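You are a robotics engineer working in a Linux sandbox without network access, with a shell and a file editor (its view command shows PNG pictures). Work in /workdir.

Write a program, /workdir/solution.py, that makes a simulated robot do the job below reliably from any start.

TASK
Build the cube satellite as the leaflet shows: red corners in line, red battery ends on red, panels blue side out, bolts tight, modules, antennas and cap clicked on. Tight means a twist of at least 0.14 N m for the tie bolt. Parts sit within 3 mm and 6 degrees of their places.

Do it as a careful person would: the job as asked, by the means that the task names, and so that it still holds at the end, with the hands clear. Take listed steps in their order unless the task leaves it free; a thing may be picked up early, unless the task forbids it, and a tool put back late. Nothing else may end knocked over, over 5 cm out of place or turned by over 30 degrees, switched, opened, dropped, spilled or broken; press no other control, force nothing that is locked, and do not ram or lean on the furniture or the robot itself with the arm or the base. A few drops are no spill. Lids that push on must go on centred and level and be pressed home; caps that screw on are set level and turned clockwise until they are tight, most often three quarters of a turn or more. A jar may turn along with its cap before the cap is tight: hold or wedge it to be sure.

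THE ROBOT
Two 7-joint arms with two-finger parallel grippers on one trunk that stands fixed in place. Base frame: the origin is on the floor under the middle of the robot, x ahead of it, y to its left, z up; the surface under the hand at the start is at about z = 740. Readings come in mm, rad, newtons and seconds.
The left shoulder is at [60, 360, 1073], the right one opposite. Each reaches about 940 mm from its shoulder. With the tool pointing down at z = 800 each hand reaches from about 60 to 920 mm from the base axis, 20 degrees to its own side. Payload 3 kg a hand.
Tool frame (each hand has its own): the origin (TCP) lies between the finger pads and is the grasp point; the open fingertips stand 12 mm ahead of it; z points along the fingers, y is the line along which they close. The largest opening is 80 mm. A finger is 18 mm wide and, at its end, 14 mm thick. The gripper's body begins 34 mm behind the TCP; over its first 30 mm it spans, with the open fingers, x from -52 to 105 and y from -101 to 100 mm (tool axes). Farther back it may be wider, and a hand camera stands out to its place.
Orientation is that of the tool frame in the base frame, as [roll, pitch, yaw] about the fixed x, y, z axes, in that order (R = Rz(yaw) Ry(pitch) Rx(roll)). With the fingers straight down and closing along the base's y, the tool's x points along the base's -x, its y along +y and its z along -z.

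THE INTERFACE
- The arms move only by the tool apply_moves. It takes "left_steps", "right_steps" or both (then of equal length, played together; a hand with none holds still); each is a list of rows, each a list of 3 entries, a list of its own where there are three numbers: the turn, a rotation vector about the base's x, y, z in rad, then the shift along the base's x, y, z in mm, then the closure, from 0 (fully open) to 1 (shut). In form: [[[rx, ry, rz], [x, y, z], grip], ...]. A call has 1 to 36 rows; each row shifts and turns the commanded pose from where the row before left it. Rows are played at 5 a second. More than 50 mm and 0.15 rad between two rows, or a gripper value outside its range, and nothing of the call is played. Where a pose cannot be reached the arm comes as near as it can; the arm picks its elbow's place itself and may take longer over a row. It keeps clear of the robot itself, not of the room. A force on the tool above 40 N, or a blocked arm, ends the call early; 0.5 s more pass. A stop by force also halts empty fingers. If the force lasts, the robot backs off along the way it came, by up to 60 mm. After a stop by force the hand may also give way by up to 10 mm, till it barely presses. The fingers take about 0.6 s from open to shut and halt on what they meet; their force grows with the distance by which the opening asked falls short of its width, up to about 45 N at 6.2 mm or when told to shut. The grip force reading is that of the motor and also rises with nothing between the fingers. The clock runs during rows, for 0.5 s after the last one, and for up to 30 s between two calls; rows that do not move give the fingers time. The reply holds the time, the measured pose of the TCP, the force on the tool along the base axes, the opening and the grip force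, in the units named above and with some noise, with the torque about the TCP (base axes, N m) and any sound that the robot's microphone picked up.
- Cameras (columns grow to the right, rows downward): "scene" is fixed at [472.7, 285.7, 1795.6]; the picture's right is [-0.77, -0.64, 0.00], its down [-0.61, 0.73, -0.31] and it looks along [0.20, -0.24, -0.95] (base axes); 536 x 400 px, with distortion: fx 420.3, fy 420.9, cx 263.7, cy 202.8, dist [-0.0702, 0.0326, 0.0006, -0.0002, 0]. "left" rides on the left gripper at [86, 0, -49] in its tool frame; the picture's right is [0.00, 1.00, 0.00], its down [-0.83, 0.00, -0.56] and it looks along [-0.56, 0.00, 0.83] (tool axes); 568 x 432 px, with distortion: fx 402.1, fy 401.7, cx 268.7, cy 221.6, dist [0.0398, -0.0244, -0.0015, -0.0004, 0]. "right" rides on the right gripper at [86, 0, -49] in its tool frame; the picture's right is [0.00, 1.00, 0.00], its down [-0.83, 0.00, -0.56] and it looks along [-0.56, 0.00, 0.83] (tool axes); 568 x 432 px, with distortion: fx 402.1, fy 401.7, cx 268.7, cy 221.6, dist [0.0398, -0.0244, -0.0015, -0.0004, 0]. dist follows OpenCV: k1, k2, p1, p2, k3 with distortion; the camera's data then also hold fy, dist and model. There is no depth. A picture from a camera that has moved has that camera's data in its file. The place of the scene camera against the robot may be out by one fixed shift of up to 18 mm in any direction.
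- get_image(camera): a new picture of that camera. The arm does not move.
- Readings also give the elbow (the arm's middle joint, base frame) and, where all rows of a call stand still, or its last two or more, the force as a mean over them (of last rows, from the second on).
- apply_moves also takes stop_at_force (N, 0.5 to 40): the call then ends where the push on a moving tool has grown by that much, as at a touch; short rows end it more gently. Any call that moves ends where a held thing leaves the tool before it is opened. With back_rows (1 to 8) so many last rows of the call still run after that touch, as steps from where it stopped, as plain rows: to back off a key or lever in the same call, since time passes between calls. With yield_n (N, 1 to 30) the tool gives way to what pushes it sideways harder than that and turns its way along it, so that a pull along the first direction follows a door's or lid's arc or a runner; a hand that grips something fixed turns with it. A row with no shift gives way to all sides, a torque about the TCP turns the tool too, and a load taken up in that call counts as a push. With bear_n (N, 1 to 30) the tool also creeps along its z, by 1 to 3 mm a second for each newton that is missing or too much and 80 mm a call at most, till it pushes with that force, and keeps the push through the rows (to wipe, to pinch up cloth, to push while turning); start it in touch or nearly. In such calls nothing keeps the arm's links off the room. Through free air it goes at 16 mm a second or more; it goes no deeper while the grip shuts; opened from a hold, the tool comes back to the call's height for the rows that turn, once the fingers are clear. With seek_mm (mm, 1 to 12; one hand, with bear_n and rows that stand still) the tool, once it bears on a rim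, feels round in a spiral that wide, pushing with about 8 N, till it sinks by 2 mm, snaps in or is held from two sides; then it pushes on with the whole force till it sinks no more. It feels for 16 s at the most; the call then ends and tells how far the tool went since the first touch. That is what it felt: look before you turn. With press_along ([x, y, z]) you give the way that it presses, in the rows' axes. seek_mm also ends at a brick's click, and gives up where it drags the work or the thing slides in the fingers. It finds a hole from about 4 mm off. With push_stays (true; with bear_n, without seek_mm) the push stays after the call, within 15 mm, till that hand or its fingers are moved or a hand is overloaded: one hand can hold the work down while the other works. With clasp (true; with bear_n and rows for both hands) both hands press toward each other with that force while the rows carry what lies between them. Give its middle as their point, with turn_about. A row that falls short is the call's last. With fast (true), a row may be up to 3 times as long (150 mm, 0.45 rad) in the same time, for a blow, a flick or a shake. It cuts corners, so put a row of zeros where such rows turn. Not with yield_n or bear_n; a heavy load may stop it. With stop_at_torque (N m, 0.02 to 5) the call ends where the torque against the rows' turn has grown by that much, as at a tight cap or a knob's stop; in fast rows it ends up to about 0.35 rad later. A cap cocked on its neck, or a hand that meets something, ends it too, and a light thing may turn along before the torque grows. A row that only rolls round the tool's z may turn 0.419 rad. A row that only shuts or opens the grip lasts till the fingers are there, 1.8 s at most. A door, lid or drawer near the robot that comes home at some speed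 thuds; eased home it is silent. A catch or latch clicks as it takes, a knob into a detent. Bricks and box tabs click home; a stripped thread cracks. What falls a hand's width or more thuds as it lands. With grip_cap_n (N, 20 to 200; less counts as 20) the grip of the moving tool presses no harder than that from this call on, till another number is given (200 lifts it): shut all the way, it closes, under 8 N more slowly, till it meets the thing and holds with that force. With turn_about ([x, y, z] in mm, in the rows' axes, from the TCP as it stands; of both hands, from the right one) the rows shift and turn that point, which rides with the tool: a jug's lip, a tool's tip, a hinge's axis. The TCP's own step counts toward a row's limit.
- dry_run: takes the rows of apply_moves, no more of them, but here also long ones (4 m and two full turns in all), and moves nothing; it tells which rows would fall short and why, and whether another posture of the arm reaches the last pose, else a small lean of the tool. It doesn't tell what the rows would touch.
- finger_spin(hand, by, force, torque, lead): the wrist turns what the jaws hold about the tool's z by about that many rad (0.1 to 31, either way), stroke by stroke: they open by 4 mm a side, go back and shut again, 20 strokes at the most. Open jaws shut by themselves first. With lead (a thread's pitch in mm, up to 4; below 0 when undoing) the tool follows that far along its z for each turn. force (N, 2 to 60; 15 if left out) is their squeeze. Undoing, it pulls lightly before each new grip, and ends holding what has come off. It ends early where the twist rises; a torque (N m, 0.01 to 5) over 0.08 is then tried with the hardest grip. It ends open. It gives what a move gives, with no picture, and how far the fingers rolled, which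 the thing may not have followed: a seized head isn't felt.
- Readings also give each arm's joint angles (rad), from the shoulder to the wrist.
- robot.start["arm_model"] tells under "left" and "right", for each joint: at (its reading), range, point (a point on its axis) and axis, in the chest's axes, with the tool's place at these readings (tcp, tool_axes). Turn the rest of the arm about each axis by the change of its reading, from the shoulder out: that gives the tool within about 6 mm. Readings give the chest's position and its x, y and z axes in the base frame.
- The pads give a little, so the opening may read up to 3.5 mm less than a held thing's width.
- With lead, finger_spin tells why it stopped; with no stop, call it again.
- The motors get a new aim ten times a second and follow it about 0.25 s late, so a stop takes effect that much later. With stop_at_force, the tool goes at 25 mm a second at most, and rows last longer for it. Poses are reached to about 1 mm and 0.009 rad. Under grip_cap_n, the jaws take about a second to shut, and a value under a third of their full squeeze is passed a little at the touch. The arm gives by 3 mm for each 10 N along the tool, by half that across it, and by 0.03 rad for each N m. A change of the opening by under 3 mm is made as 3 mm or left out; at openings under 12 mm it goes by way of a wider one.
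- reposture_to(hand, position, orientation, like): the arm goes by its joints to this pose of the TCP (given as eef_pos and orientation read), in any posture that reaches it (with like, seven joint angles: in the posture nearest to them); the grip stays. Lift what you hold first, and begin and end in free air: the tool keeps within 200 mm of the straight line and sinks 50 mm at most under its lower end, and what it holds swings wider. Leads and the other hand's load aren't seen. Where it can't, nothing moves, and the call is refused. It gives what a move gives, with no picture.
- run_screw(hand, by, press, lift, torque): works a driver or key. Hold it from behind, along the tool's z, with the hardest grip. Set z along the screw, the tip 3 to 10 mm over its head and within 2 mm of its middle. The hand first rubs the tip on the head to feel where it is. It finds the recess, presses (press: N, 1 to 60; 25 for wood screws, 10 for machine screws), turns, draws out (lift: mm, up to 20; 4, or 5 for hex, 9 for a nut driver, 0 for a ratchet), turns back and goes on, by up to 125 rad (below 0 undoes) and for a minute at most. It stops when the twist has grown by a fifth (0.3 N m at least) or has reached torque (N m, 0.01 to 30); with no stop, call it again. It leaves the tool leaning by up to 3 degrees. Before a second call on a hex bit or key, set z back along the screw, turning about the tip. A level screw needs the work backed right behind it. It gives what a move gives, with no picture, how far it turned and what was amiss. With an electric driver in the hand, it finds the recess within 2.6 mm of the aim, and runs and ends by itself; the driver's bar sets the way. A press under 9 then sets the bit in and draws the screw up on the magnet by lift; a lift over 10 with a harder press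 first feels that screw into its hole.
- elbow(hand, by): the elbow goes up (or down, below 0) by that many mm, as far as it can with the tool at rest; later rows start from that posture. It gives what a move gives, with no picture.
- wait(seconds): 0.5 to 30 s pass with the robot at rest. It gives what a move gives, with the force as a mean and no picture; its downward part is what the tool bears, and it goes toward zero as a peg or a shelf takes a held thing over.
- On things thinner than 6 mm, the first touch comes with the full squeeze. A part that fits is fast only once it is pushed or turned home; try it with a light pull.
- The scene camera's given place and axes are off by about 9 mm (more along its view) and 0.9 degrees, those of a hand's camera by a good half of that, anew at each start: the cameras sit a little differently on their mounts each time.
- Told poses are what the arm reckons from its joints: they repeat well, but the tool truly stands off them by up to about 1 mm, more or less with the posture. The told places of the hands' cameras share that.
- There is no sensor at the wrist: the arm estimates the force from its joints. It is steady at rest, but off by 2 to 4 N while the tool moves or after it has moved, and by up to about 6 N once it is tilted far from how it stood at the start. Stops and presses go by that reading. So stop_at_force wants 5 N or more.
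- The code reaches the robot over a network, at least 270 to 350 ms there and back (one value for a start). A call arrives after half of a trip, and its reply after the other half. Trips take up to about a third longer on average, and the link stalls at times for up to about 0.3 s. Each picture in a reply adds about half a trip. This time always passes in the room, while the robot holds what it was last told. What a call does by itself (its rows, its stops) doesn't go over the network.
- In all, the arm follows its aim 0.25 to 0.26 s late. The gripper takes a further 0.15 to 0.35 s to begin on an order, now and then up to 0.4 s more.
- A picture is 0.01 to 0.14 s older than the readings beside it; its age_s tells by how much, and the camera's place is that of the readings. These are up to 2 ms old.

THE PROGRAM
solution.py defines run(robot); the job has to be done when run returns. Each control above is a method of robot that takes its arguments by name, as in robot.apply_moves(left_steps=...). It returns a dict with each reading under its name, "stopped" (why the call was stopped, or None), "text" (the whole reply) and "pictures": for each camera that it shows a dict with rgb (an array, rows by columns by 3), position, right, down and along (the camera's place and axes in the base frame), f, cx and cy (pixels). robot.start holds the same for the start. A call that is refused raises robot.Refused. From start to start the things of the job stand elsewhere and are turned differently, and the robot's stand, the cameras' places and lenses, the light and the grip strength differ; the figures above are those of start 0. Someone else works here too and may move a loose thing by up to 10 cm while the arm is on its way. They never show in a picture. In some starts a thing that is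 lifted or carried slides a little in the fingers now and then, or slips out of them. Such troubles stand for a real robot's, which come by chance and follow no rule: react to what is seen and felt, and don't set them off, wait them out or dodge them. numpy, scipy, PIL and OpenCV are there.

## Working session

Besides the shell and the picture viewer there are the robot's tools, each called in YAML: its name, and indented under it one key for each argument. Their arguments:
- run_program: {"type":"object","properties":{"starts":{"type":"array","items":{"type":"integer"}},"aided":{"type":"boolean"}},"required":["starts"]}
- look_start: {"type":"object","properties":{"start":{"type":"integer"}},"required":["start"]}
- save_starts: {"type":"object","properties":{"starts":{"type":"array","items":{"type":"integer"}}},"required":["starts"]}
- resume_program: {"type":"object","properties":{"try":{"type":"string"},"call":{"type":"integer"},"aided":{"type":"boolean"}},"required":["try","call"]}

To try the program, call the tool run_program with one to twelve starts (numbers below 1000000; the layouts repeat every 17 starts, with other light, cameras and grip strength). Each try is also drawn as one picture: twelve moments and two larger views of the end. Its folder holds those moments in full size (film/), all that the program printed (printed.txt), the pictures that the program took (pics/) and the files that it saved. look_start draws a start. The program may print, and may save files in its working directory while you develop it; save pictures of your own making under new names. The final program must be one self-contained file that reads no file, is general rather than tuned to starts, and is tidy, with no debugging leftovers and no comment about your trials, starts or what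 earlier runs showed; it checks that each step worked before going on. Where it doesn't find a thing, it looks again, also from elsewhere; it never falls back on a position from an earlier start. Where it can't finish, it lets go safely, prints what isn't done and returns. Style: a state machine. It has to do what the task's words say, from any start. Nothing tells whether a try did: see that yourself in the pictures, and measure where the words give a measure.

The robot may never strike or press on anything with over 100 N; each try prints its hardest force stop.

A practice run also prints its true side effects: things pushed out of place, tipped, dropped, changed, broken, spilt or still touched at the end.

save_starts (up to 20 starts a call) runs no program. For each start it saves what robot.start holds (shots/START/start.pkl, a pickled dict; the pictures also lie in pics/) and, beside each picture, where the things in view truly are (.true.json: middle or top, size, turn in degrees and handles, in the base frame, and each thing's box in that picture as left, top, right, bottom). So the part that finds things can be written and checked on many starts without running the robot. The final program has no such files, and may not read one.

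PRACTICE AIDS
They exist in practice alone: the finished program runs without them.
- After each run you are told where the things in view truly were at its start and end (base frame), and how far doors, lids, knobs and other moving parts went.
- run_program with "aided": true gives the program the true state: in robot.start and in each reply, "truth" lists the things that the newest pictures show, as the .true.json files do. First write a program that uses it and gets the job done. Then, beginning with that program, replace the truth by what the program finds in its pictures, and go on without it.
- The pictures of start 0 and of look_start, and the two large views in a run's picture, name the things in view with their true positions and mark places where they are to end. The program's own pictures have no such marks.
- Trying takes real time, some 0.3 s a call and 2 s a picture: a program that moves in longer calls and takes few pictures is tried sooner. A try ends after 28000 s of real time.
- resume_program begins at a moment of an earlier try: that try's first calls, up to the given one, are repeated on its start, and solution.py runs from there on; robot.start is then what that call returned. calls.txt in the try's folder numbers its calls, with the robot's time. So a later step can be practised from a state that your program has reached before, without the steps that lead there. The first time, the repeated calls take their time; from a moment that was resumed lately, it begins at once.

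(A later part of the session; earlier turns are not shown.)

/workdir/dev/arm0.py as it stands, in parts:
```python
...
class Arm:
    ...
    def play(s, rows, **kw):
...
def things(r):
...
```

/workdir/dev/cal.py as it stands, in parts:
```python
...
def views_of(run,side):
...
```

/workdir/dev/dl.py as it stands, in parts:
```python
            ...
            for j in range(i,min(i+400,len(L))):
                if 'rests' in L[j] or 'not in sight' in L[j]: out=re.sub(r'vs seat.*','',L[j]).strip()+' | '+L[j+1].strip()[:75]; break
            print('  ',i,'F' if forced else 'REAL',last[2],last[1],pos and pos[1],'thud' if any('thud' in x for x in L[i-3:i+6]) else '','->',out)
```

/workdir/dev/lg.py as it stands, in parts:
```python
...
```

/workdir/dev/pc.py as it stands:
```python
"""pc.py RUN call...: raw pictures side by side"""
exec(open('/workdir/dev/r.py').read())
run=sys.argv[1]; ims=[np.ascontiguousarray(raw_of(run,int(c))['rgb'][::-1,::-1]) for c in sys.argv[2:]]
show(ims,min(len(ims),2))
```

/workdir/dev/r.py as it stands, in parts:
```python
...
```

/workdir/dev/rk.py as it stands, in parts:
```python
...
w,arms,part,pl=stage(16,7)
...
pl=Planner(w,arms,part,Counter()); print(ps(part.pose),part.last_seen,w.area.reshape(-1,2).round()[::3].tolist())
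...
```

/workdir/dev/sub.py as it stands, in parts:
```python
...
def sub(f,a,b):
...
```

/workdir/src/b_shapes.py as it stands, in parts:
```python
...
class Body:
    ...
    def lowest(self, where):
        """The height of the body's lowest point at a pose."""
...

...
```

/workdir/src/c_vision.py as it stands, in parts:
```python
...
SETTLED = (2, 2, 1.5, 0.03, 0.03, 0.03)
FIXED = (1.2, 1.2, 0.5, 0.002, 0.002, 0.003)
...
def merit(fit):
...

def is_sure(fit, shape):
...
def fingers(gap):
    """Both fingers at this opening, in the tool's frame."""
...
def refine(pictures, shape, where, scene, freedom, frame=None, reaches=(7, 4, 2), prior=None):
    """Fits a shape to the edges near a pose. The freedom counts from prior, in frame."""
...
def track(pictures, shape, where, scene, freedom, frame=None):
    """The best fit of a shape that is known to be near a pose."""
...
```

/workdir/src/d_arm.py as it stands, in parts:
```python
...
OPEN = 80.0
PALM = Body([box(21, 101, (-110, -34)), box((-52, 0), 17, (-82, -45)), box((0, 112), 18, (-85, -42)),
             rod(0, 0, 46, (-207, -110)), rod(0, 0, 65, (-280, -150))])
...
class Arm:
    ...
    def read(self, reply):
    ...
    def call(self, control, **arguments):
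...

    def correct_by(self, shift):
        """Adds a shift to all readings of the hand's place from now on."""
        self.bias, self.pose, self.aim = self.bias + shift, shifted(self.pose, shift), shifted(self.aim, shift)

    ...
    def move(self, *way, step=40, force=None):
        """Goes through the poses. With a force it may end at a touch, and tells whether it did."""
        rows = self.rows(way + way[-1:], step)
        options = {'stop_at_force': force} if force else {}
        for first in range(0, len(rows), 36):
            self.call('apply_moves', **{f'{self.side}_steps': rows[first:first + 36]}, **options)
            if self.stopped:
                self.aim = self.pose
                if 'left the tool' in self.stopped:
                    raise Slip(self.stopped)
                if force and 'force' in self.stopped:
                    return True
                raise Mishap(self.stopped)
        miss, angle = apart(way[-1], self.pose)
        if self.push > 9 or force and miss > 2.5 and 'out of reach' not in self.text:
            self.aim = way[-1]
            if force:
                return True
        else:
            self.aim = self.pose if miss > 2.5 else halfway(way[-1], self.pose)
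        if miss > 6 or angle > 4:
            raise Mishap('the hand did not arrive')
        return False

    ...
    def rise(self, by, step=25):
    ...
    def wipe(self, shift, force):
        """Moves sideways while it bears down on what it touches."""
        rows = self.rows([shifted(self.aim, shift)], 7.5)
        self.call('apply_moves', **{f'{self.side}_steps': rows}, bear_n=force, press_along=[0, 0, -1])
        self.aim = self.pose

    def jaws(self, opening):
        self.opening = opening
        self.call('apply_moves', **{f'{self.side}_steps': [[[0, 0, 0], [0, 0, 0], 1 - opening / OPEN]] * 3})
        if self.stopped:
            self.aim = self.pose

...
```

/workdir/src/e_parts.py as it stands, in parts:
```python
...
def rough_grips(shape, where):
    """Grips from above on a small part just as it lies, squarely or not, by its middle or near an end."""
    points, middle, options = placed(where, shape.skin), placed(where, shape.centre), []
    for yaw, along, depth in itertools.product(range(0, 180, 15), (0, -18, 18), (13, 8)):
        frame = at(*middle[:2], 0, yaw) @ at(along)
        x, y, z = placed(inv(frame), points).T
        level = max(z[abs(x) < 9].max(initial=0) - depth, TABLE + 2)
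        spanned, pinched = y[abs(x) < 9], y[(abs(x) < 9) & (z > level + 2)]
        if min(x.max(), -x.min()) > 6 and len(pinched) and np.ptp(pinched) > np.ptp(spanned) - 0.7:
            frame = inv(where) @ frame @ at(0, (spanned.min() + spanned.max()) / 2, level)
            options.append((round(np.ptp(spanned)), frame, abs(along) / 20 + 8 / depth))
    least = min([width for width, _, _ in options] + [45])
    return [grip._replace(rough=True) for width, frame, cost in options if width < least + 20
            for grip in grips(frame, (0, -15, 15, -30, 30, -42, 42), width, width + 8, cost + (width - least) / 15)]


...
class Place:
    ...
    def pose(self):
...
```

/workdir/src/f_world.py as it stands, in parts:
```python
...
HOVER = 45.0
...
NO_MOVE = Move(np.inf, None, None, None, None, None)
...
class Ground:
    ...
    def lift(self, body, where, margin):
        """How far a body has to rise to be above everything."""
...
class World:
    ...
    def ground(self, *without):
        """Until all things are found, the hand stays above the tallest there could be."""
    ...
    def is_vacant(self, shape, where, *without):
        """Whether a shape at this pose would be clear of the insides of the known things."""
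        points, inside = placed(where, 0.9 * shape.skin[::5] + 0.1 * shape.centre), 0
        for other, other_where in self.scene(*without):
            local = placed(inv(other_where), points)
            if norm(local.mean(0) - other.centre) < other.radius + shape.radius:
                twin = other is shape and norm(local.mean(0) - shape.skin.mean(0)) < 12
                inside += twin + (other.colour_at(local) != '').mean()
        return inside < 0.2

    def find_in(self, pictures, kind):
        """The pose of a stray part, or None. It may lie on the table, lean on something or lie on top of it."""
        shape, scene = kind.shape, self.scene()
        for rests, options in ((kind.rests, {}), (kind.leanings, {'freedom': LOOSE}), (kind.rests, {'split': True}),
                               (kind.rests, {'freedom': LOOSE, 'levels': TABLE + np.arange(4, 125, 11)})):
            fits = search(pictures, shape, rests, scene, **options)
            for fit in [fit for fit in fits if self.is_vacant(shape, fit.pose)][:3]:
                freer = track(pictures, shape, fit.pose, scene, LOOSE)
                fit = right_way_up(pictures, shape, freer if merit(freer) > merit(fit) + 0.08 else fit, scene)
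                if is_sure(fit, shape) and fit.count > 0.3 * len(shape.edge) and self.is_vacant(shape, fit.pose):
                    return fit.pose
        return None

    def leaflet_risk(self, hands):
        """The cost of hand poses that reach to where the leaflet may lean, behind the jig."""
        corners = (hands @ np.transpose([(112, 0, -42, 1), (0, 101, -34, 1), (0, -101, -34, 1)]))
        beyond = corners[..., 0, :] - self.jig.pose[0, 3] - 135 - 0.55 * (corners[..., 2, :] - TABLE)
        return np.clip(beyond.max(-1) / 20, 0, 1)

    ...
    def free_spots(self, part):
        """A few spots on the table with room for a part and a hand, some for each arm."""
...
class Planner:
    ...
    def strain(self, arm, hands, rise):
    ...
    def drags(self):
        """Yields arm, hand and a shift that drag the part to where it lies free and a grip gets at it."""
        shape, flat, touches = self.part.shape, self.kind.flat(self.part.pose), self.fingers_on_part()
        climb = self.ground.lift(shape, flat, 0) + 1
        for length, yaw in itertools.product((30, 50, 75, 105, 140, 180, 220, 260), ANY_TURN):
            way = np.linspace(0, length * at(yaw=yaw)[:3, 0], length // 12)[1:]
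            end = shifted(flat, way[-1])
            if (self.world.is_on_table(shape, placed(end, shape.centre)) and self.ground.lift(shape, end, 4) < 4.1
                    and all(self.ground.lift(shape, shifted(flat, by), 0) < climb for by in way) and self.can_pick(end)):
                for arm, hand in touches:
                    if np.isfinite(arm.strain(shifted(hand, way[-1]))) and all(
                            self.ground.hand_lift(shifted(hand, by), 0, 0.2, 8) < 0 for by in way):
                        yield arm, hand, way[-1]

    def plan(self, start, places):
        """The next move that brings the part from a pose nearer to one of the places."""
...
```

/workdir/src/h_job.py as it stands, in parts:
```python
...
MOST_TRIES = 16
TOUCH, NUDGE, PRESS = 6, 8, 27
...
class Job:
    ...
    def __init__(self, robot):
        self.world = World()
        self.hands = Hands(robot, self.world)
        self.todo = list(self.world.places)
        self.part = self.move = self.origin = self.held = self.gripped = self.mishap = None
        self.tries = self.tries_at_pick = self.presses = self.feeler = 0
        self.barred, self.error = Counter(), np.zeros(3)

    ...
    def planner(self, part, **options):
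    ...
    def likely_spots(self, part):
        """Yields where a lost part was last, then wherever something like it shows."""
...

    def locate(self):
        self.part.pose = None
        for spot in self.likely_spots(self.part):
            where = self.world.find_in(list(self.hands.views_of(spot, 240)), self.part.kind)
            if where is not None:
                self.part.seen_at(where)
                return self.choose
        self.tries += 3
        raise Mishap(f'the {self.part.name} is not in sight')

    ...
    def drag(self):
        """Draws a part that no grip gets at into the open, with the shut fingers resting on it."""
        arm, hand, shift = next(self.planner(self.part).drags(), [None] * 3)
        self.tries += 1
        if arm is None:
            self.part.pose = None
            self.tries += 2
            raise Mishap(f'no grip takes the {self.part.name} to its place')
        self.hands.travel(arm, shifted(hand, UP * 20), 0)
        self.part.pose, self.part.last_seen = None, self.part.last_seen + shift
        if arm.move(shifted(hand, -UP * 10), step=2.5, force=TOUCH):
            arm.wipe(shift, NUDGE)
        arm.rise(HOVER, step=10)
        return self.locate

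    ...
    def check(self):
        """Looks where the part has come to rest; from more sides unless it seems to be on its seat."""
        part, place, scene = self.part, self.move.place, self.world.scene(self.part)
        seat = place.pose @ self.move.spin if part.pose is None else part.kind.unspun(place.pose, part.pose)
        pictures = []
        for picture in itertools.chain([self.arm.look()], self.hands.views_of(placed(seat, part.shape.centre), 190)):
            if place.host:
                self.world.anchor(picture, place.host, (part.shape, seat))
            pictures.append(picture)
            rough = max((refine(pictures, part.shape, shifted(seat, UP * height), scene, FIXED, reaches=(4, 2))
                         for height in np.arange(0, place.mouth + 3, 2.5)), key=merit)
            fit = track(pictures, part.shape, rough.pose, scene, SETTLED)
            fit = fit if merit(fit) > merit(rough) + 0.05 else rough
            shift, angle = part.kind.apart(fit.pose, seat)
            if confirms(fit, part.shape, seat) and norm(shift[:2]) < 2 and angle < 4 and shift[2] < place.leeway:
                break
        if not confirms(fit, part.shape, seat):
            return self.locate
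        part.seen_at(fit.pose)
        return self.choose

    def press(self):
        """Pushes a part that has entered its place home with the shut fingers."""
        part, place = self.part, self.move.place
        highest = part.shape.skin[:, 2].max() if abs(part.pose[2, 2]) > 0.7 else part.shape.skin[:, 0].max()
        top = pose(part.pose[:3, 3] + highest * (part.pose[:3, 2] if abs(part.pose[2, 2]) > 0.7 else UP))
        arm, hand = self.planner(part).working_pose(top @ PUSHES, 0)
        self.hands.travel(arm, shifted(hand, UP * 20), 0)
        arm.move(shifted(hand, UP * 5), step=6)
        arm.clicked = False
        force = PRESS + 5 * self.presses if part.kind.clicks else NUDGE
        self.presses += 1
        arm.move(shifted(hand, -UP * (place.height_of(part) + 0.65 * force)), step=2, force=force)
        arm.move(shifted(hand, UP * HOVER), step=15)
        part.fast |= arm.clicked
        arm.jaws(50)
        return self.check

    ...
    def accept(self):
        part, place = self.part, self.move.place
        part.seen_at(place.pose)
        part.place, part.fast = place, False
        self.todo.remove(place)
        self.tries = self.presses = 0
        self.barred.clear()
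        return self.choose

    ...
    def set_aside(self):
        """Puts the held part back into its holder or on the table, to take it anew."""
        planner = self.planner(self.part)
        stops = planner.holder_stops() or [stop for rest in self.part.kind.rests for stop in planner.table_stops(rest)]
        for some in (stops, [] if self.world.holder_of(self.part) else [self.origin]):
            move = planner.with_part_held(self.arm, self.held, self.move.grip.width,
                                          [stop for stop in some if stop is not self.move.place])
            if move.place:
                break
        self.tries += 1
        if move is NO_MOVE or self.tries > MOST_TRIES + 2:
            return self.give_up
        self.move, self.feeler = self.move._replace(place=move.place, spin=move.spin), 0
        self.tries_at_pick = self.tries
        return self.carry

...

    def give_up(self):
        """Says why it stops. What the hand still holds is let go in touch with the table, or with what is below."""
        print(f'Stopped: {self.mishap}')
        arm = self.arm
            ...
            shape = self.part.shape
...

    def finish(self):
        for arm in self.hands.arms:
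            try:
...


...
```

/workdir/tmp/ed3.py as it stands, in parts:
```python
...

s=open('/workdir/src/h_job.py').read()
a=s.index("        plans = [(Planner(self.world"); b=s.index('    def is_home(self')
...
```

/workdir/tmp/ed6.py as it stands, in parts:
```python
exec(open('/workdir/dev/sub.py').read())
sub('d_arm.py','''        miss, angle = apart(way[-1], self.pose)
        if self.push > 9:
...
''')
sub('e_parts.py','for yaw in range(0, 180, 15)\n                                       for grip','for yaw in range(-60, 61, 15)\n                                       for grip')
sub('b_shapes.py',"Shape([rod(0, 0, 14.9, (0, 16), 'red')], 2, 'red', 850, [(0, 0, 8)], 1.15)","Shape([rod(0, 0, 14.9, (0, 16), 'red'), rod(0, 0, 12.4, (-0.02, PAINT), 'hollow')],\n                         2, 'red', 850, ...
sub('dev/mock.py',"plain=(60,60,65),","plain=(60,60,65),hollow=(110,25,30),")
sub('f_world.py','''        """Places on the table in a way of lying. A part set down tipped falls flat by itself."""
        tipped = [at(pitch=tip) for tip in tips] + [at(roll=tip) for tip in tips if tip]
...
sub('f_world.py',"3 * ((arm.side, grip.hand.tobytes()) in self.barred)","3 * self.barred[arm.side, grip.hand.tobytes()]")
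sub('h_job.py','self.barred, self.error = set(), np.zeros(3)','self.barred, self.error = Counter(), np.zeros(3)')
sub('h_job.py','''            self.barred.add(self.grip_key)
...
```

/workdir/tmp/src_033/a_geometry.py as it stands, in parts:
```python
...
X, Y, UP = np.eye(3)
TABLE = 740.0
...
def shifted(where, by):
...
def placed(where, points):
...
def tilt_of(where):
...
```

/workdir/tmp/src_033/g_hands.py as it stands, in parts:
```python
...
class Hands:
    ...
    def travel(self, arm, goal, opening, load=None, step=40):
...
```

```bash
cd /workdir; cat dev/rk.py; python3 dev/rk.py 036_start49 656; python3 dev/pc.py 036_start49 652 654 656 2>&1 | tail -1
```

```text
"""rk.py RUN snap: why is there no way out for a stray?"""
src=open('/workdir/dev/mc.py').read(); exec(src[:src.rindex("if __name__")])
import pickle
w,arms,part,pl=stage(16,7)
S=pickle.load(open(f'/workdir/runs/{sys.argv[1]}/snaps.pkl','rb'))[int(sys.argv[2])]
for t,v in zip(w.things,S['things']): t.pose,t.last_seen=v[:2]; t.place=None if v[2] is None else w.places[v[2]]

todo=[w.places[i] for i in S['todo']]; places=[p for p in todo if p.kind is todo[0].kind]
part=next(p for p in w.parts if p.kind is todo[0].kind and not p.place)
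pl=Planner(w,arms,part,Counter()); print(ps(part.pose),part.last_seen,w.area.reshape(-1,2).round()[::3].tolist())
for arm in arms:
    hands=part.pose@pl.all_hands; st=pl.strain(arm,hands,HOVER); ok=np.argwhere(np.isfinite(st))
    print(arm.side,len(ok),[(round(180-float(tilt_of(hands[k,j]))),hands[k,j][:3,3].round().tolist(),round(pl.ground.lift(fingers(79),hands[k,j],.2),1),round(pl.ground.lift(PALM,hands[k,j],5),1)) for k,j in ok][:30])
t=pl.fingers_on_part(); print('touches',len(t),[(a.side,h[:3,3].round().tolist(),round(180-float(tilt_of(h)))) for a,h in t[:8]])
print('can_pick',pl.can_pick(part.pose),'aside',len(pl.moves_aside()),'drag',next(pl.drags(),None))
print('spots',pl.spots,[w.places.index(p) for p in places])
for m in pl.moves_aside(): print(' aside',m.arm.side,round(m.cost,1),placed(m.place.pose,part.shape.centre).round(),np.degrees(np.arctan2(m.place.pose[1,2],m.place.pose[0,2])).round(),pl.plan(m.place.pose,places).cost)
for st in pl.table_stops(part.kind.flat(part.pose)):
    print(placed(st.pose,part.shape.centre)[:2].round(),np.degrees(np.arctan2(st.pose[1,2],st.pose[0,2])).round(),'%.1f %.1f'%(pl.direct(part.pose,st).cost,pl.plan(st.pose,places).cost),end=' | ')
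(676 100 743 y57 t47) [699.39  84.24 769.19] [[570.0, -435.0]]
left 74 [(24, [707.0, 80.0, 779.0], np.float64(95.9), np.float64(92.6)), (23, [707.0, 79.0, 779.0], np.float64(87.3), np.float64(76.1)), (24, [706.0, 79.0, 779.0], np.float64(78.9), np.float64(78.8)), (28, [706.0, 79.0, 779.0], np.float64(70.2), np.float64(80.9)), (24, [707.0, 80.0, 779.0], np.float64(95.9), np.float64(92.6)), (23, [707.0, 79.0, 779.0], np.float64(87.3), np.float64(76.1)), (24, [706.0, 79.0, 779.0], np.float64(78.9), np.float64(91.8)), (28, [706.0, 79.0, 779.0], np.float64(70.2), np.float64(91.2)), (25, [707.0, 80.0, 780.0], np.float64(109.8), np.float64(126.1)), (19, [707.0, 80.0, 780.0], np.float64(95.2), np.float64(84.7)), (17, [707.0, 79.0, 780.0], np.float64(86.0), np.float64(72.1)), (19, [706.0, 79.0, 780.0], np.float64(77.6), np.float64(75.2)), (25, [706.0, 79.0, 780.0], np.float64(70.9), np.float64(77.8)), (32, [706.0, 78.0, 779.0], np.float64(9.9), np.float64(80.6)), (19, [707.0, 80.0, 780.0], np.float64(95.2), np.float64(84.7)), (17, [707.0, 79.0, 780.0], np.float64(86.0), np.float64(72.1)), (19, [706.0, 79.0, 780.0], np.float64(77.6), np.float64(79.1)), (25, [706.0, 79.0, 780.0], np.float64(70.9), np.float64(78.1)), (32, [706.0, 78.0, 779.0], np.float64(9.9), np.float64(80.6)), (24, [707.0, 80.0, 779.0], np.float64(95.9), np.float64(92.6)), (23, [707.0, 79.0, 779.0], np.float64(87.3), np.float64(76.1)), (24, [706.0, 79.0, 779.0], np.float64(78.9), np.float64(78.8)), (28, [706.0, 79.0, 779.0], np.float64(70.2), np.float64(80.9)), (24, [707.0, 80.0, 779.0], np.float64(95.9), np.float64(92.6)), (23, [707.0, 79.0, 779.0], np.float64(87.3), np.float64(76.1)), (24, [706.0, 79.0, 779.0], np.float64(78.9), np.float64(91.8)), (28, [706.0, 79.0, 779.0], np.float64(70.2), np.float64(91.2)), (25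, [707.0, 80.0, 780.0], np.float64(109.8), np.float64(126.1)), (19, [707.0, 80.0, 780.0], np.float64(95.2), np.float64(84.7)), (17, [707.0, 79.0, 780.0], np.float64(86.0), np.float64(72.1))]
right 80 [(36, [706.0, 79.0, 779.0], np.float64(40.4), np.float64(86.3)), (40, [706.0, 79.0, 778.0], np.float64(137.2), np.float64(88.7)), (45, [706.0, 78.0, 778.0], np.float64(140.4), np.float64(91.4)), (36, [706.0, 79.0, 779.0], np.float64(40.4), np.float64(101.0)), (40, [706.0, 79.0, 778.0], np.float64(137.2), np.float64(132.8)), (45, [706.0, 78.0, 778.0], np.float64(140.4), np.float64(133.6)), (51, [707.0, 78.0, 778.0], np.float64(142.9), np.float64(93.8)), (28, [706.0, 79.0, 779.0], np.float64(70.2), np.float64(80.9)), (33, [706.0, 78.0, 779.0], np.float64(32.1), np.float64(83.4)), (39, [706.0, 78.0, 779.0], np.float64(137.2), np.float64(86.4)), (45, [706.0, 78.0, 779.0], np.float64(140.4), np.float64(89.8)), (28, [706.0, 79.0, 779.0], np.float64(70.2), np.float64(91.2)), (33, [706.0, 78.0, 779.0], np.float64(32.1), np.float64(90.6)), (39, [706.0, 78.0, 779.0], np.float64(137.2), np.float64(118.7)), (45, [706.0, 78.0, 779.0], np.float64(140.4), np.float64(118.4)), (51, [707.0, 78.0, 778.0], np.float64(142.9), np.float64(116.0)), (53, [707.0, 77.0, 778.0], np.float64(141.7), np.float64(92.8)), (19, [706.0, 79.0, 780.0], np.float64(77.6), np.float64(75.2)), (25, [706.0, 79.0, 780.0], np.float64(70.9), np.float64(77.8)), (32, [706.0, 78.0, 779.0], np.float64(9.9), np.float64(80.6)), (39, [706.0, 78.0, 779.0], np.float64(135.6), np.float64(84.0)), (46, [706.0, 78.0, 779.0], np.float64(140.4), np.float64(88.0)), (19, [706.0, 79.0, 780.0], np.float64(77.6), np.float64(79.1)), (25, [706.0, 79.0, 780.0], np.float64(70.9), np.float64(78.1)), (32, [706.0, 78.0, 779.0], np.float64(9.9), np.float64(80.6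)), (39, [706.0, 78.0, 779.0], np.float64(135.6), np.float64(104.4)), (46, [706.0, 78.0, 779.0], np.float64(140.4), np.float64(102.2)), (53, [707.0, 77.0, 778.0], np.float64(141.7), np.float64(103.5)), (36, [706.0, 79.0, 779.0], np.float64(40.4), np.float64(86.3)), (40, [706.0, 79.0, 778.0], np.float64(137.2), np.float64(88.7))]
touches 22 [('left', [678.0, 92.0, 772.0], 30), ('right', [678.0, 92.0, 772.0], 30), ('left', [679.0, 90.0, 772.0], 30), ('right', [679.0, 90.0, 772.0], 30), ('left', [679.0, 93.0, 773.0], 30), ('right', [679.0, 93.0, 773.0], 30), ('left', [679.0, 89.0, 775.0], 30), ('right', [679.0, 89.0, 775.0], 30)]
can_pick False aside 0 drag (<__main__.Arm object at 0x7ff44a5a8440>, array([[ -0.87,   0.  ,   0.5 , 678.37],
       [  0.  ,   1.  ,   0.  ,  91.76],
       [ -0.5 ,   0.  ,  -0.87, 772.49],
       [  0.  ,   0.  ,   0.  ,   1.  ]]), array([-43.3,  25. ,   0. ]))
spots [array([590.13, 224.89]), array([670.13, 284.89]), array([590.13, 104.89]), array([ 590.13, -275.11])] [18]
[590. 225.] -33.0 inf inf | [590. 225.] 12.0 inf 9.5 | [590. 225.] 57.0 inf 9.6 | [590. 225.] 102.0 inf 10.2 | [590. 225.] 147.0 inf 10.8 | [590. 225.] -168.0 inf 9.8 | [590. 225.] -123.0 inf 9.7 | [590. 225.] -78.0 inf 9.6 | [670. 285.] -33.0 inf inf | [670. 285.] 12.0 inf 9.5 | [670. 285.] 57.0 inf 9.6 | [670. 285.] 102.0 inf 9.9 | [670. 285.] 147.0 inf inf | [670. 285.] -168.0 inf 9.8 | [670. 285.] -123.0 inf 9.7 | [670. 285.] -78.0 inf inf | [590. 105.] -33.0 inf inf | [590. 105.] 12.0 inf inf | [590. 105.] 57.0 inf inf | [590. 105.] 102.0 inf 10.7 | [590. 105.] 147.0 inf 9.8 | [590. 105.] -168.0 inf 9.8 | [590. 105.] -123.0 inf 9.7 | [590. 105.] -78.0 inf 9.6 | [ 590. -275.] -33.0 inf 9.5 | [ 590. -275.] 12.0 inf 9.5 | [ 590. -275.] 57.0 inf 9.6 | [ 590. -275.] 102.0 inf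 9.7 | [ 590. -275.] 147.0 inf 9.8 | [ 590. -275.] -168.0 inf 9.9 | [ 590. -275.] -123.0 inf inf | [ 590. -275.] -78.0 inf 9.6 | 
```

View /workdir/tmp/m.png

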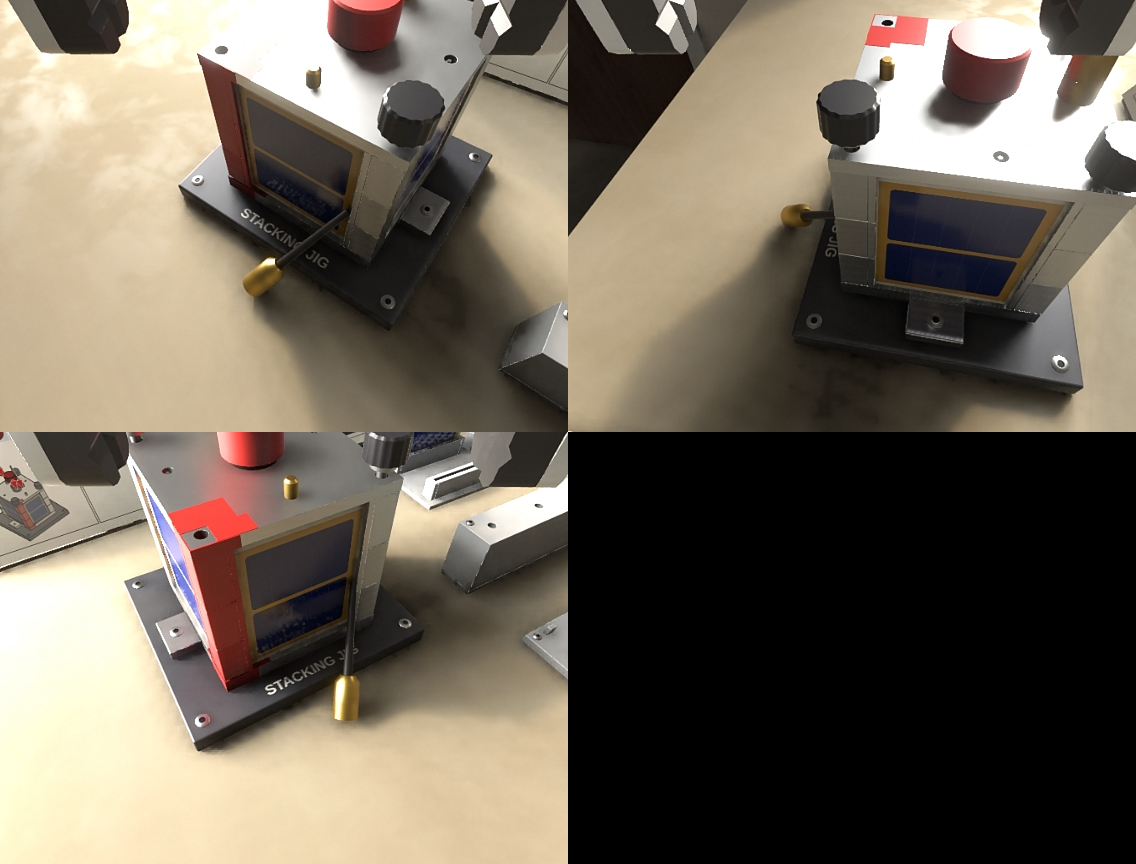

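```bash
cd /workdir; cat > tmp/e.py <<'E'
exec(open('/workdir/dev/sub.py').read())
sub('e_parts.py',"(0, -18, 18), (13, 8)):","(0, -16, 16, -26, 26), (13, 8)):")
sub('e_parts.py',"(0, -15, 15, -30, 30, -42, 42), width","(0, -12, 15, -21, 30, -33, 42), width")
sub('d_arm.py','''        """Moves sideways while it bears down on what it touches."""
        rows = self.rows([shifted(self.aim, shift)], 7.5)
        self.call('apply_moves', **{f'{self.side}_steps': rows}, bear_n=force, press_along=[0, 0, -1])
        self.aim = self.pose
''','''        """Moves sideways while it bears down on what it touches, then lifts off."""
        self.play(self.rows([shifted(self.aim, shift)], 7.5), bear_n=force, press_along=[0, 0, -1])
        self.play(self.rows([shifted(self.aim, UP * 15)], 5))
        self.aim = self.pose
''')
sub('d_arm.py','''    def correct_by(self''','''    def play(self, rows, **options):
        self.call('apply_moves', **{f'{self.side}_steps': rows}, **options)

    def correct_by(self''')
sub('d_arm.py',"self.call('apply_moves', **{f'{self.side}_steps': rows[first:first + 36]}, **options)","self.play(rows[first:first + 36], **options)")
sub('d_arm.py',"self.call('apply_moves', **{f'{self.side}_steps': [[[0, 0, 0], [0, 0, 0], 1 - opening / OPEN]] * 3})","self.play([[[0, 0, 0], [0, 0, 0], 1 - opening / OPEN]] * 3)")
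sub('f_world.py','''                        yield arm, hand, way[-1]
''','''                        yield arm, hand, way[-1]
                        break
''')
sub('h_job.py','''        arm, hand, shift = next(self.planner(self.part).drags(), [None] * 3)
        self.tries += 1
        if arm is None:
''','''        options = list(itertools.islice(self.planner(self.part).drags(), 1 + 3 * self.drags))
        self.tries += 1
        if not options:
''')
sub('h_job.py','''        self.hands.travel(arm, shifted(hand, UP * 20), 0)
        self.part.pose, self.part.last_seen = None, self.part.last_seen + shift
''','''        arm, hand, shift = options[-1]  # Each time farther, or another way.
        self.drags += 1
        self.hands.travel(arm, shifted(hand, UP * 20), 0)
        self.part.pose, self.part.last_seen = None, self.part.last_seen + shift
''')
sub('h_job.py',"self.tries = self.tries_at_pick = self.presses = self.feeler = 0","self.tries = self.tries_at_pick = self.presses = self.drags = self.feeler = 0")
sub('h_job.py',"        self.tries = self.presses = 0\n","        self.tries = self.presses = self.drags = 0\n")
# finding
sub('f_world.py','''        """Whether a shape at this pose would be clear of the insides of the known things."""
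''','''        """Whether a shape at this pose would be clear of the insides of the known things, and not far behind them."""
        if self.surveyed and placed(where, shape.centre)[0] > self.area[1, 0] + 50:
            return False
''')
sub('f_world.py','''                if is_sure(fit, shape) and fit.count > 0.3 * len(shape.edge) and self.is_vacant(shape, fit.pose):
''','''                shown = fit.count / len(shape.edge)
                sure = is_sure(fit, shape) and shown > 0.3 or fit.edges > 0.75 and merit(fit) > 1 and shown > 0.8
                if sure and self.is_vacant(shape, fit.pose):
''')
sub('f_world.py','''    def leaflet_risk(''','''    def fit_at(self, pictures, part, place, seat):
        """The best fit of a part that stands on a seat, or on its way in."""
        scene = self.scene(part)
        rough = max((refine(pictures, part.shape, shifted(seat, UP * height), scene, FIXED, reaches=(4, 2))
                     for height in np.arange(0, place.mouth + 3, 2.5)), key=merit)
        fit = track(pictures, part.shape, rough.pose, scene, SETTLED)
        return fit if merit(fit) > merit(rough) + 0.05 else rough

    def leaflet_risk(''')
sub('h_job.py','''            rough = max((refine(pictures, part.shape, shifted(seat, UP * height), scene, FIXED, reaches=(4, 2))
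                         for height in np.arange(0, place.mouth + 3, 2.5)), key=merit)
            fit = track(pictures, part.shape, rough.pose, scene, SETTLED)
            fit = fit if merit(fit) > merit(rough) + 0.05 else rough
''','''            fit = self.world.fit_at(pictures, part, place, seat)
''')
sub('h_job.py',"        part, place, scene = self.part, self.move.place, self.world.scene(self.part)\n        seat =","        part, place = self.part, self.move.place\n        seat =")
sub('h_job.py','''    def locate(self):
        self.part.pose = None
        for spot in self.likely_spots(self.part):
            where = self.world.find_in(list(self.hands.views_of(spot, 240)), self.part.kind)
''','''    def found_near(self, spot):
        """The pose of the lost part, or None. It may also have dropped into one of its places."""
        part, pictures = self.part, list(self.hands.views_of(spot, 240))
        for place in self.open_places:
            if place.kind is part.kind and norm((placed(place.pose, part.shape.centre) - spot)[:2]) < 25:
                fit = self.world.fit_at(pictures, part, place, place.pose)
                if is_sure(fit, part.shape) and fit.edges > 0.7:
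                    return fit.pose
        return self.world.find_in(pictures, part.kind)

    def locate(self):
        self.part.pose = None
        for spot in self.likely_spots(self.part):
            where = self.found_near(spot)
''')
E
python3 tmp/e.py; python3 dev/rk.py 036_start49 656 | grep -v "^left\|^right" | cut -c1-200 | head -8; grep -n "Stopped\|SKIPPED\|no grip" runs/036_start41/out.txt | head; grep -n "rests\|snap" runs/036_start41/out.txt | awk -F: '$1>1390 && $1<1640' | cut -c1-120
```

```text
(676 100 743 y57 t47) [699.39  84.24 769.19] [[570.0, -435.0]]
touches 22 [('left', [678.0, 92.0, 772.0], 30), ('right', [678.0, 92.0, 772.0], 30), ('left', [679.0, 90.0, 772.0], 30), ('right', [679.0, 90.0, 772.0], 30), ('left', [679.0, 93.0, 773.0], 30), ('righ
can_pick False aside 0 drag (<__main__.Arm object at 0x7f2a74e74440>, array([[ -0.87,   0.  ,   0.5 , 678.37],
       [  0.  ,   1.  ,   0.  ,  91.76],
       [ -0.5 ,   0.  ,  -0.87, 772.49],
       [  0.  ,   0.  ,   0.  ,   1.  ]]), array([-43.3,  25. ,   0. ]))
spots [array([590.13, 224.89]), array([670.13, 284.89]), array([590.13, 104.89]), array([ 590.13, -275.11])] [18]
[590. 225.] -33.0 inf inf | [590. 225.] 12.0 inf 9.5 | [590. 225.] 57.0 inf 9.6 | [590. 225.] 102.0 inf 10.2 | [590. 225.] 147.0 inf 10.8 | [590. 225.] -168.0 inf 9.8 | [590. 225.] -123.0 inf 9.7 | [5
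1561:  !! MISHAP Mishap no grip takes the panel to its place
1921:  !! MISHAP Mishap no grip takes the bolt to its place
1939:  !! MISHAP Mishap no grip takes the bolt to its place
2020:  !! MISHAP Mishap no grip takes the bolt to its place
2083:  !! MISHAP Mishap no grip takes the bolt to its place
1398:  snap 631
1555:  rests (1308.7 -341.6 741.0 y61.7 t90.1) vs seat [ 498.3 -397.8  -62.4] 117.0 fast False
1557:  snap 668
1565:  snap 669
1587:  rests (594.8 -99.9 752.1 y-136.9 t89.4) fast False
1589:  snap 677
```

```bash
cd /workdir; cat > tmp/a.py <<'E'
src=open('/workdir/dev/rk.py').read(); exec(src[:src.index("for arm in arms")])
G=rough_grips(part.shape,part.pose); print(len(G))
rows=[]
for g in G:
    h=part.pose@g.hand
    st=min(float(a.strain(h,HOVER)) for a in arms)
    rows.append((max(pl.ground.lift(fingers(g.opening),h,.2),pl.ground.lift(PALM,h,5)),pl.ground.lift(fingers(g.opening),h,.2),st,h[:3,3].round(),g.width,round(180-float(tilt_of(h))),h[:3,0].round(1)))
for r in sorted(rows,key=lambda r:r[0])[:14]: print(r)
print(sorted({tuple((part.pose@g.hand)[:3,3].round(-0).tolist()) for g in G if abs(tilt_of(part.pose@g.hand)-180)<1})[:12])
E
python3 tmp/a.py 036_start49 656; python3 dev/lg.py 036_start41 1586 24 | cut -c1-170;  python3 dev/lg.py 036_start41 1900 24 | cut -c1-170
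```

```text
(676 100 743 y57 t47) [699.39  84.24 769.19] [[570.0, -435.0]]
42
(np.float64(14.722700511394894), np.float64(-11.03763893499638), 2.239903810567663, array([684.,  94., 766.]), 14, 42, array([ 0.6, -0.4,  0.7]))
(np.float64(48.92512898872578), np.float64(-11.03763893499638), 1.230096189432332, array([684.,  94., 766.]), 14, 33, array([-0.7,  0.4, -0.5]))
(np.float64(50.439411062019325), np.float64(-11.03763893499638), 1.279903810567666, array([685.,  94., 766.]), 14, 30, array([ 0.8, -0.4,  0.5]))
(np.float64(54.174920282366664), np.float64(-11.03763893499638), 0.5100961894323329, array([685.,  94., 766.]), 14, 21, array([-0.8,  0.5, -0.4]))
(np.float64(56.853366209299054), np.float64(-11.03763893499638), 0.5299038105676649, array([685.,  94., 765.]), 14, 15, array([ 0.8, -0.5,  0.3]))
(np.float64(57.0922729561601), np.float64(-11.03763893499638), 0.18009618943233344, array([685.,  94., 765.]), 14, 12, array([-0.8,  0.5, -0.2]))
(np.float64(65.75666249502316), np.float64(65.75666249502316), 0.5299038105676649, array([712.,  76., 799.]), 4, 15, array([ 0.8, -0.5,  0.3]))
(np.float64(65.80529900912393), np.float64(65.80529900912393), 0.5100961894323329, array([712.,  76., 800.]), 4, 21, array([-0.8,  0.5, -0.4]))
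(np.float64(65.82669115288778), np.float64(65.82669115288778), 0.18009618943233344, array([712.,  76., 799.]), 4, 12, array([-0.8,  0.5, -0.2]))
(np.float64(66.42610533308167), np.float64(66.42610533308167), 0.6820961466554772, array([713.,  75., 799.]), 4, 12, array([ 0.8, -0.5, -0.2]))
(np.float64(66.51228511358887), np.float64(66.51228511358887), 0.27009618943233327, array([714.,  75., 799.]), 4, 15, array([-0.8,  0.5,  0.3]))
(np.float64(66.65573761332841), np.float64(66.65573761332841), 0.3659212572137648, array([713.,  75., 798.]), 4, 0, array([ 0.9, -0.5, -0. ]))
(np.float64(66.65573761332851), np.float64(66.65573761332851), 0.020096189432334193, array([713.,  75., 798.]), 4, 0, array([-0.9,  0.5, -0. ]))
(np.float64(69.06236797124019), np.float64(-11.03763893499638), 0.020096189432334193, array([686.,  93., 763.]), 14, 0, array([-0.9,  0.5, -0. ]))
[(686.0, 93.0, 763.0), (713.0, 75.0, 793.0), (713.0, 75.0, 798.0)]
 rests (594.8 -99.9 752.1 y-136.9 t89.4) fast False
 truth [627.0, -73.0, 753.0] -50.0 90 mine [626.4 -73.1 752.5]
 snap 677
1589 CHOOSE t1509 tries 6 panel
 plan panel (594.8 -99.9 752.1 y-136.9 t89.4) left cost 6.3 w 70.4 pick (600.2 -95.3 766.3 y-140 l48) put (769.3 67.0 873.6 y-90 l-43) to (769.1 52.9 762.0 y89.5 t0.0) FI
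1591 APPROACH t1509 tries 6 panel
 #681 look l (601.4 -96.2 811.4 y-139 l48)
 [461] track panel (595.3 -101.6 753.9 y-136.5 t89.4) e0.94 c0.50 n104 d[ 0.5 -1.7 1.8]
 truth [627.0, -73.0, 753.0] -50.0 90 mine [626.9 -74.8 754.3]
1597 PICK t1550 tries 6 panel
 held (595.1 -102.2 764.3 y-155.5 t89.4) in hand [16.4 0. 30.97] feeler 0
1604 BRING t1561 tries 6 panel
1607 CARRY t1567 tries 6 panel
1609 ALIGN t1570 tries 6 panel
 #690 look l (768.1 62.1 938.3 y-90 l-43)
 #692 look l (770.2 62.7 930.6 y-90 l-43)
 [462] track panel inhand d[-0.2 -0. -0.4] a[ 0.1 4.9 -0.2] e0.38 n148
 [463] track None (771.3 100.5 762.2 y-0.4 t0.0) e0.27 c0.50 n214 d[1.8 1.2 0.2]
 held (770.1 53.1 936.9 y89.4 t174.8) in hand [19.37 0.04 29.63] feeler 0
 truth [771.0, 52.0, 894.0] 0.0 0 mine [770.3 56.8 895.7]
1617 SET_ASIDE t1572 tries 6.5 panel
1618 GIVE_UP t1572 tries 7.5 panel
 #694 l n14 f6 (626.3 293.2 818.3 y-91 l-43) gap 69.7 gf 40 F [-3, 2, -1] q [-1.3 1.4 1.2 2. -0.8 0.8 -1.3] TOUCH row 14
1623 CHOOSE t1585 tries 0 panel
 lowered in h 20.1
1903 RELEASE t1861 tries 0 bolt
1907 CHECK t1866 tries 0.5 bolt
 #816 look r (727.0 57.2 934.2 y149 l6)
 [601] track None (769.8 99.6 762.3 y-0.4 t0.1) e0.87 c0.76 n504 d[0.3 0.3 0.3]
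 [642] track bolt (725.9 56.4 759.8 y149.6 t0.1) e0.95 c0.96 n42 d[-0. -0.1 0.3]
 rests (726.0 56.5 759.5 y149.5 t0.0) vs seat [-0.2 -0.1 2.5] 0.0 fast False
 truth [727.0, 57.0, 817.0] 59.0 0 mine [726. 56.5 815.5]
 snap 816
1914 CHOOSE t1866 tries 0.5 bolt
1915 ACCEPT t1866 tries 0.5 bolt
 snap 816
1917 CHOOSE t1866 tries 0 bolt
1918 MAKE_ROOM t1866 tries 0 bolt
1919 DRAG t1866 tries 0 bolt
 !! MISHAP Mishap no grip takes the bolt to its place
 dragged to [1011.04 -98.19 764.49]
1922 RECOVER t1866 tries 4 bolt
 snap 817
1925 CHOOSE t1872 tries 4 bolt
1926 LOCATE t1872 tries 4 bolt
 #819 look r (886.8 -135.4 878.8 y16 l-28)
 [643] search bolt (1012.1 63.7 742.7 y124.3 t86.0) e0.58 c0.53 n139
 [643] search bolt (1315.5 488.8 742.6 y-41.7 t85.9) e0.62 c0.43 n29
```

```bash
cd /workdir; cat > tmp/e.py <<'E'
exec(open('/workdir/dev/sub.py').read())
sub('e_parts.py',"(0, -16, 16, -26, 26), (13, 8)):","(0, -18, 18), (13, 8)):")
sub('e_parts.py',"(0, -12, 15, -21, 30, -33, 42), width","(0, -15, 15, -30, 30, -42, 42), width")
s=open('/workdir/src/h_job.py').read()
a=s.index("    def give_up(self):"); b=s.index("    def finish(self):")
s=s[:a]+'''    def let_go(self):
        """Lets go of the held part at a free spot, in touch with the table, or else with what is below."""
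        arm, shape = self.arm, self.part.shape
        for spot in self.world.free_spots(self.part):
            hand = shifted(arm.aim, np.append(spot, TABLE + 100) - placed(arm.aim @ self.held, shape.centre))
            if np.isfinite(arm.strain(hand)):
                with contextlib.suppress(Mishap):
                    self.hands.travel(arm, hand, 0, (shape, self.held))
                    break
        with contextlib.suppress(Mishap):
            arm.move(shifted(arm.aim, UP * (TABLE - 3 - shape.lowest(arm.aim @ self.held))), step=5, force=TOUCH)
        self.part.last_seen, self.held = placed(arm.pose @ self.held, shape.centre), None
        arm.jaws(min(self.move.grip.width + 12, OPEN))
        arm.rise(HOVER, step=10)
        return self.choose

    def give_up(self):
        print(f'Stopped: {self.mishap}')
        with contextlib.suppress(Mishap):
            if self.held is not None and not isinstance(self.mishap, Slip):
                self.let_go()
            else:
                self.arm.rise(HOVER, step=10)
        return self.finish

'''+s[b:]
open('/workdir/src/h_job.py','w').write(s)
sub('h_job.py','''        if move is NO_MOVE or self.tries > MOST_TRIES + 2:
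            return self.give_up
''','''        if move is NO_MOVE or self.tries > MOST_TRIES + 2:
            return self.let_go
''')
E
python3 tmp/e.py; grep -n "^[A-Z_]* t\|MISHAP\|rests\|dragged\|plan " runs/036_start43/out.txt | awk -F: '$1>660 && $1<930' | grep -v "CHOOSE\|ACCEPT\|RECOVER\|LOWER\|ALIGN\|CARRY\|BRING\|RELEASE\|SEAT\|PICK\|APPROACH" | sed 's/cpu[0-9]* rt[0-9]* //; s/vs seat.*//' | cut -c1-150 | head -50
```

```text
663:  !! MISHAP Slip forced
668:LOCATE t634 tries 1 panel
679:  rests (735.8 -243.7 751.3 y-44.9 t87.0) 
683:MAKE_ROOM t648 tries 1 panel
684:  plan panel (867.5 -216.4 744.1 y0.6 t0.1) right cost 9.5 w 70.4 pick (867.0 -216.3 818.6 y-179 l6) put (819.8 -216.8 818.6 y1 l6) to (819.5 -216
693:MAKE_ROOM t681 tries 1.5 panel
694:  plan panel (866.6 -124.4 744.1 y0.6 t0.1) right cost 1.3 w 70.4 pick (865.4 -124.3 818.4 y-179 l18) put (722.3 99.6 872.3 y180 l18) to (723.4 99
740:MAKE_ROOM t734 tries 0 panel
741:  plan panel (868.8 -216.6 744.0 y0.5 t1.3) right cost 2.3 w 70.4 pick (869.4 -216.6 818.3 y1 l-17) put (769.7 52.1 872.3 y90 l-18) to (769.7 53.1
787:MAKE_ROOM t790 tries 0 panel
788:DRAG t790 tries 0 panel
789:  !! MISHAP Mishap no grip takes the panel to its place
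790:  dragged to [ 770.43 -221.22  753.56]
795:LOCATE t794 tries 4 panel
805:  rests (804.9 -198.5 755.3 y-41.5 t94.3) fast False
809:MAKE_ROOM t807 tries 4 panel
810:DRAG t807 tries 4 panel
811:  !! MISHAP Mishap no grip takes the panel to its place
812:  dragged to [ 770.48 -221.26  752.2 ]
817:LOCATE t820 tries 8 panel
827:  rests (804.9 -198.5 755.2 y-42.2 t94.1) fast False
831:MAKE_ROOM t832 tries 8 panel
832:DRAG t832 tries 8 panel
833:  !! MISHAP Mishap no grip takes the panel to its place
834:  dragged to [ 770.34 -221.16  752.24]
839:LOCATE t843 tries 12 panel
849:  rests (805.1 -198.4 754.9 y-44.4 t93.5) fast False
853:MAKE_ROOM t856 tries 12 panel
854:DRAG t856 tries 12 panel
855:  !! MISHAP Mishap no grip takes the panel to its place
856:  dragged to [ 770.52 -221.03  752.34]
857:GIVE_UP t856 tries 16 panel
860:  plan top plate (863.1 458.2 739.9 y2.4 t0.1) left cost 1.2 w 23.6 pick (862.5 457.9 760.7 y-148 l12) put (769.1 99.2 866.8 y-150 l12) to (769.8 
891:CHECK t904 tries 0.5 top plate
895:  rests (770.2 99.3 846.2 y-0.1 t0.0) 
902:  plan bolt (729.3 -49.9 744.0 y-179.8 t0.0) left cost 0.4 w 19.4 pick (729.5 -49.6 855.4 y60 l6) put (812.6 142.2 888.3 y-120 l6) to (812.8 142.5
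```

```bash
cd /workdir; grep -n "snap" runs/036_start43/out.txt | awk -F: '$1>800 && $1<812'; python3 dev/lg.py 036_start43 794 5; python3 dev/pc.py 036_start43 $(python3 dev/lg.py 036_start43 794 5 | grep look | sed 's/ #//; s/ .*//'); python3 dev/rk.py 036_start43 $(grep -n "snap" runs/036_start43/out.txt | awk -F: '$1>800 && $1<812' | head -1 | awk '{print $NF}') | cut -c1-400 | head -6
```

```text
807:  snap 353
794 LOCATE t794 tries 4 panel
 #349 look r (755.0 -222.4 912.6 y11 l12)
 #351 look r (763.7 -236.0 911.0 y76 l12)
 #353 look r (763.8 -207.2 910.5 y-54 l12)
 [222] search panel (584.2 -72.4 741.0 y-147.5 t89.9) e0.75 c0.50 n76
(805 -198 755 y-41 t94) [ 770.48 -221.26  752.2 ] [[570.0, -435.0]]
left 0 []
right 54 [(54, [743.0, -239.0, 752.0], np.float64(123.2), np.float64(62.5)), (16, [742.0, -237.0, 761.0], np.float64(49.3), np.float64(80.1)), (16, [794.0, -202.0, 766.0], np.float64(1.1), np.float64(88.6)), (19, [742.0, -236.0, 763.0], np.float64(108.9), np.float64(87.2)), (25, [793.0, -202.0, 767.0], np.float64(13.8), np.float64(92.2)), (25, [741.0, -237.0, 763.0], np.float64(115.7), np.float64(
touches 17 [('right', [769.0, -217.0, 770.0], 15), ('right', [769.0, -217.0, 770.0], 15), ('right', [775.0, -231.0, 772.0], 0), ('right', [778.0, -232.0, 774.0], 15), ('right', [774.0, -221.0, 771.0], 15), ('right', [765.0, -252.0, 775.0], 15), ('right', [765.0, -251.0, 775.0], 15), ('right', [778.0, -231.0, 774.0], 15)]
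can_pick False aside 0 drag None
spots [array([610.13, 264.89]), array([710.13, 304.89]), array([610.13,  84.89]), array([ 610.13, -235.11])] [8]
```

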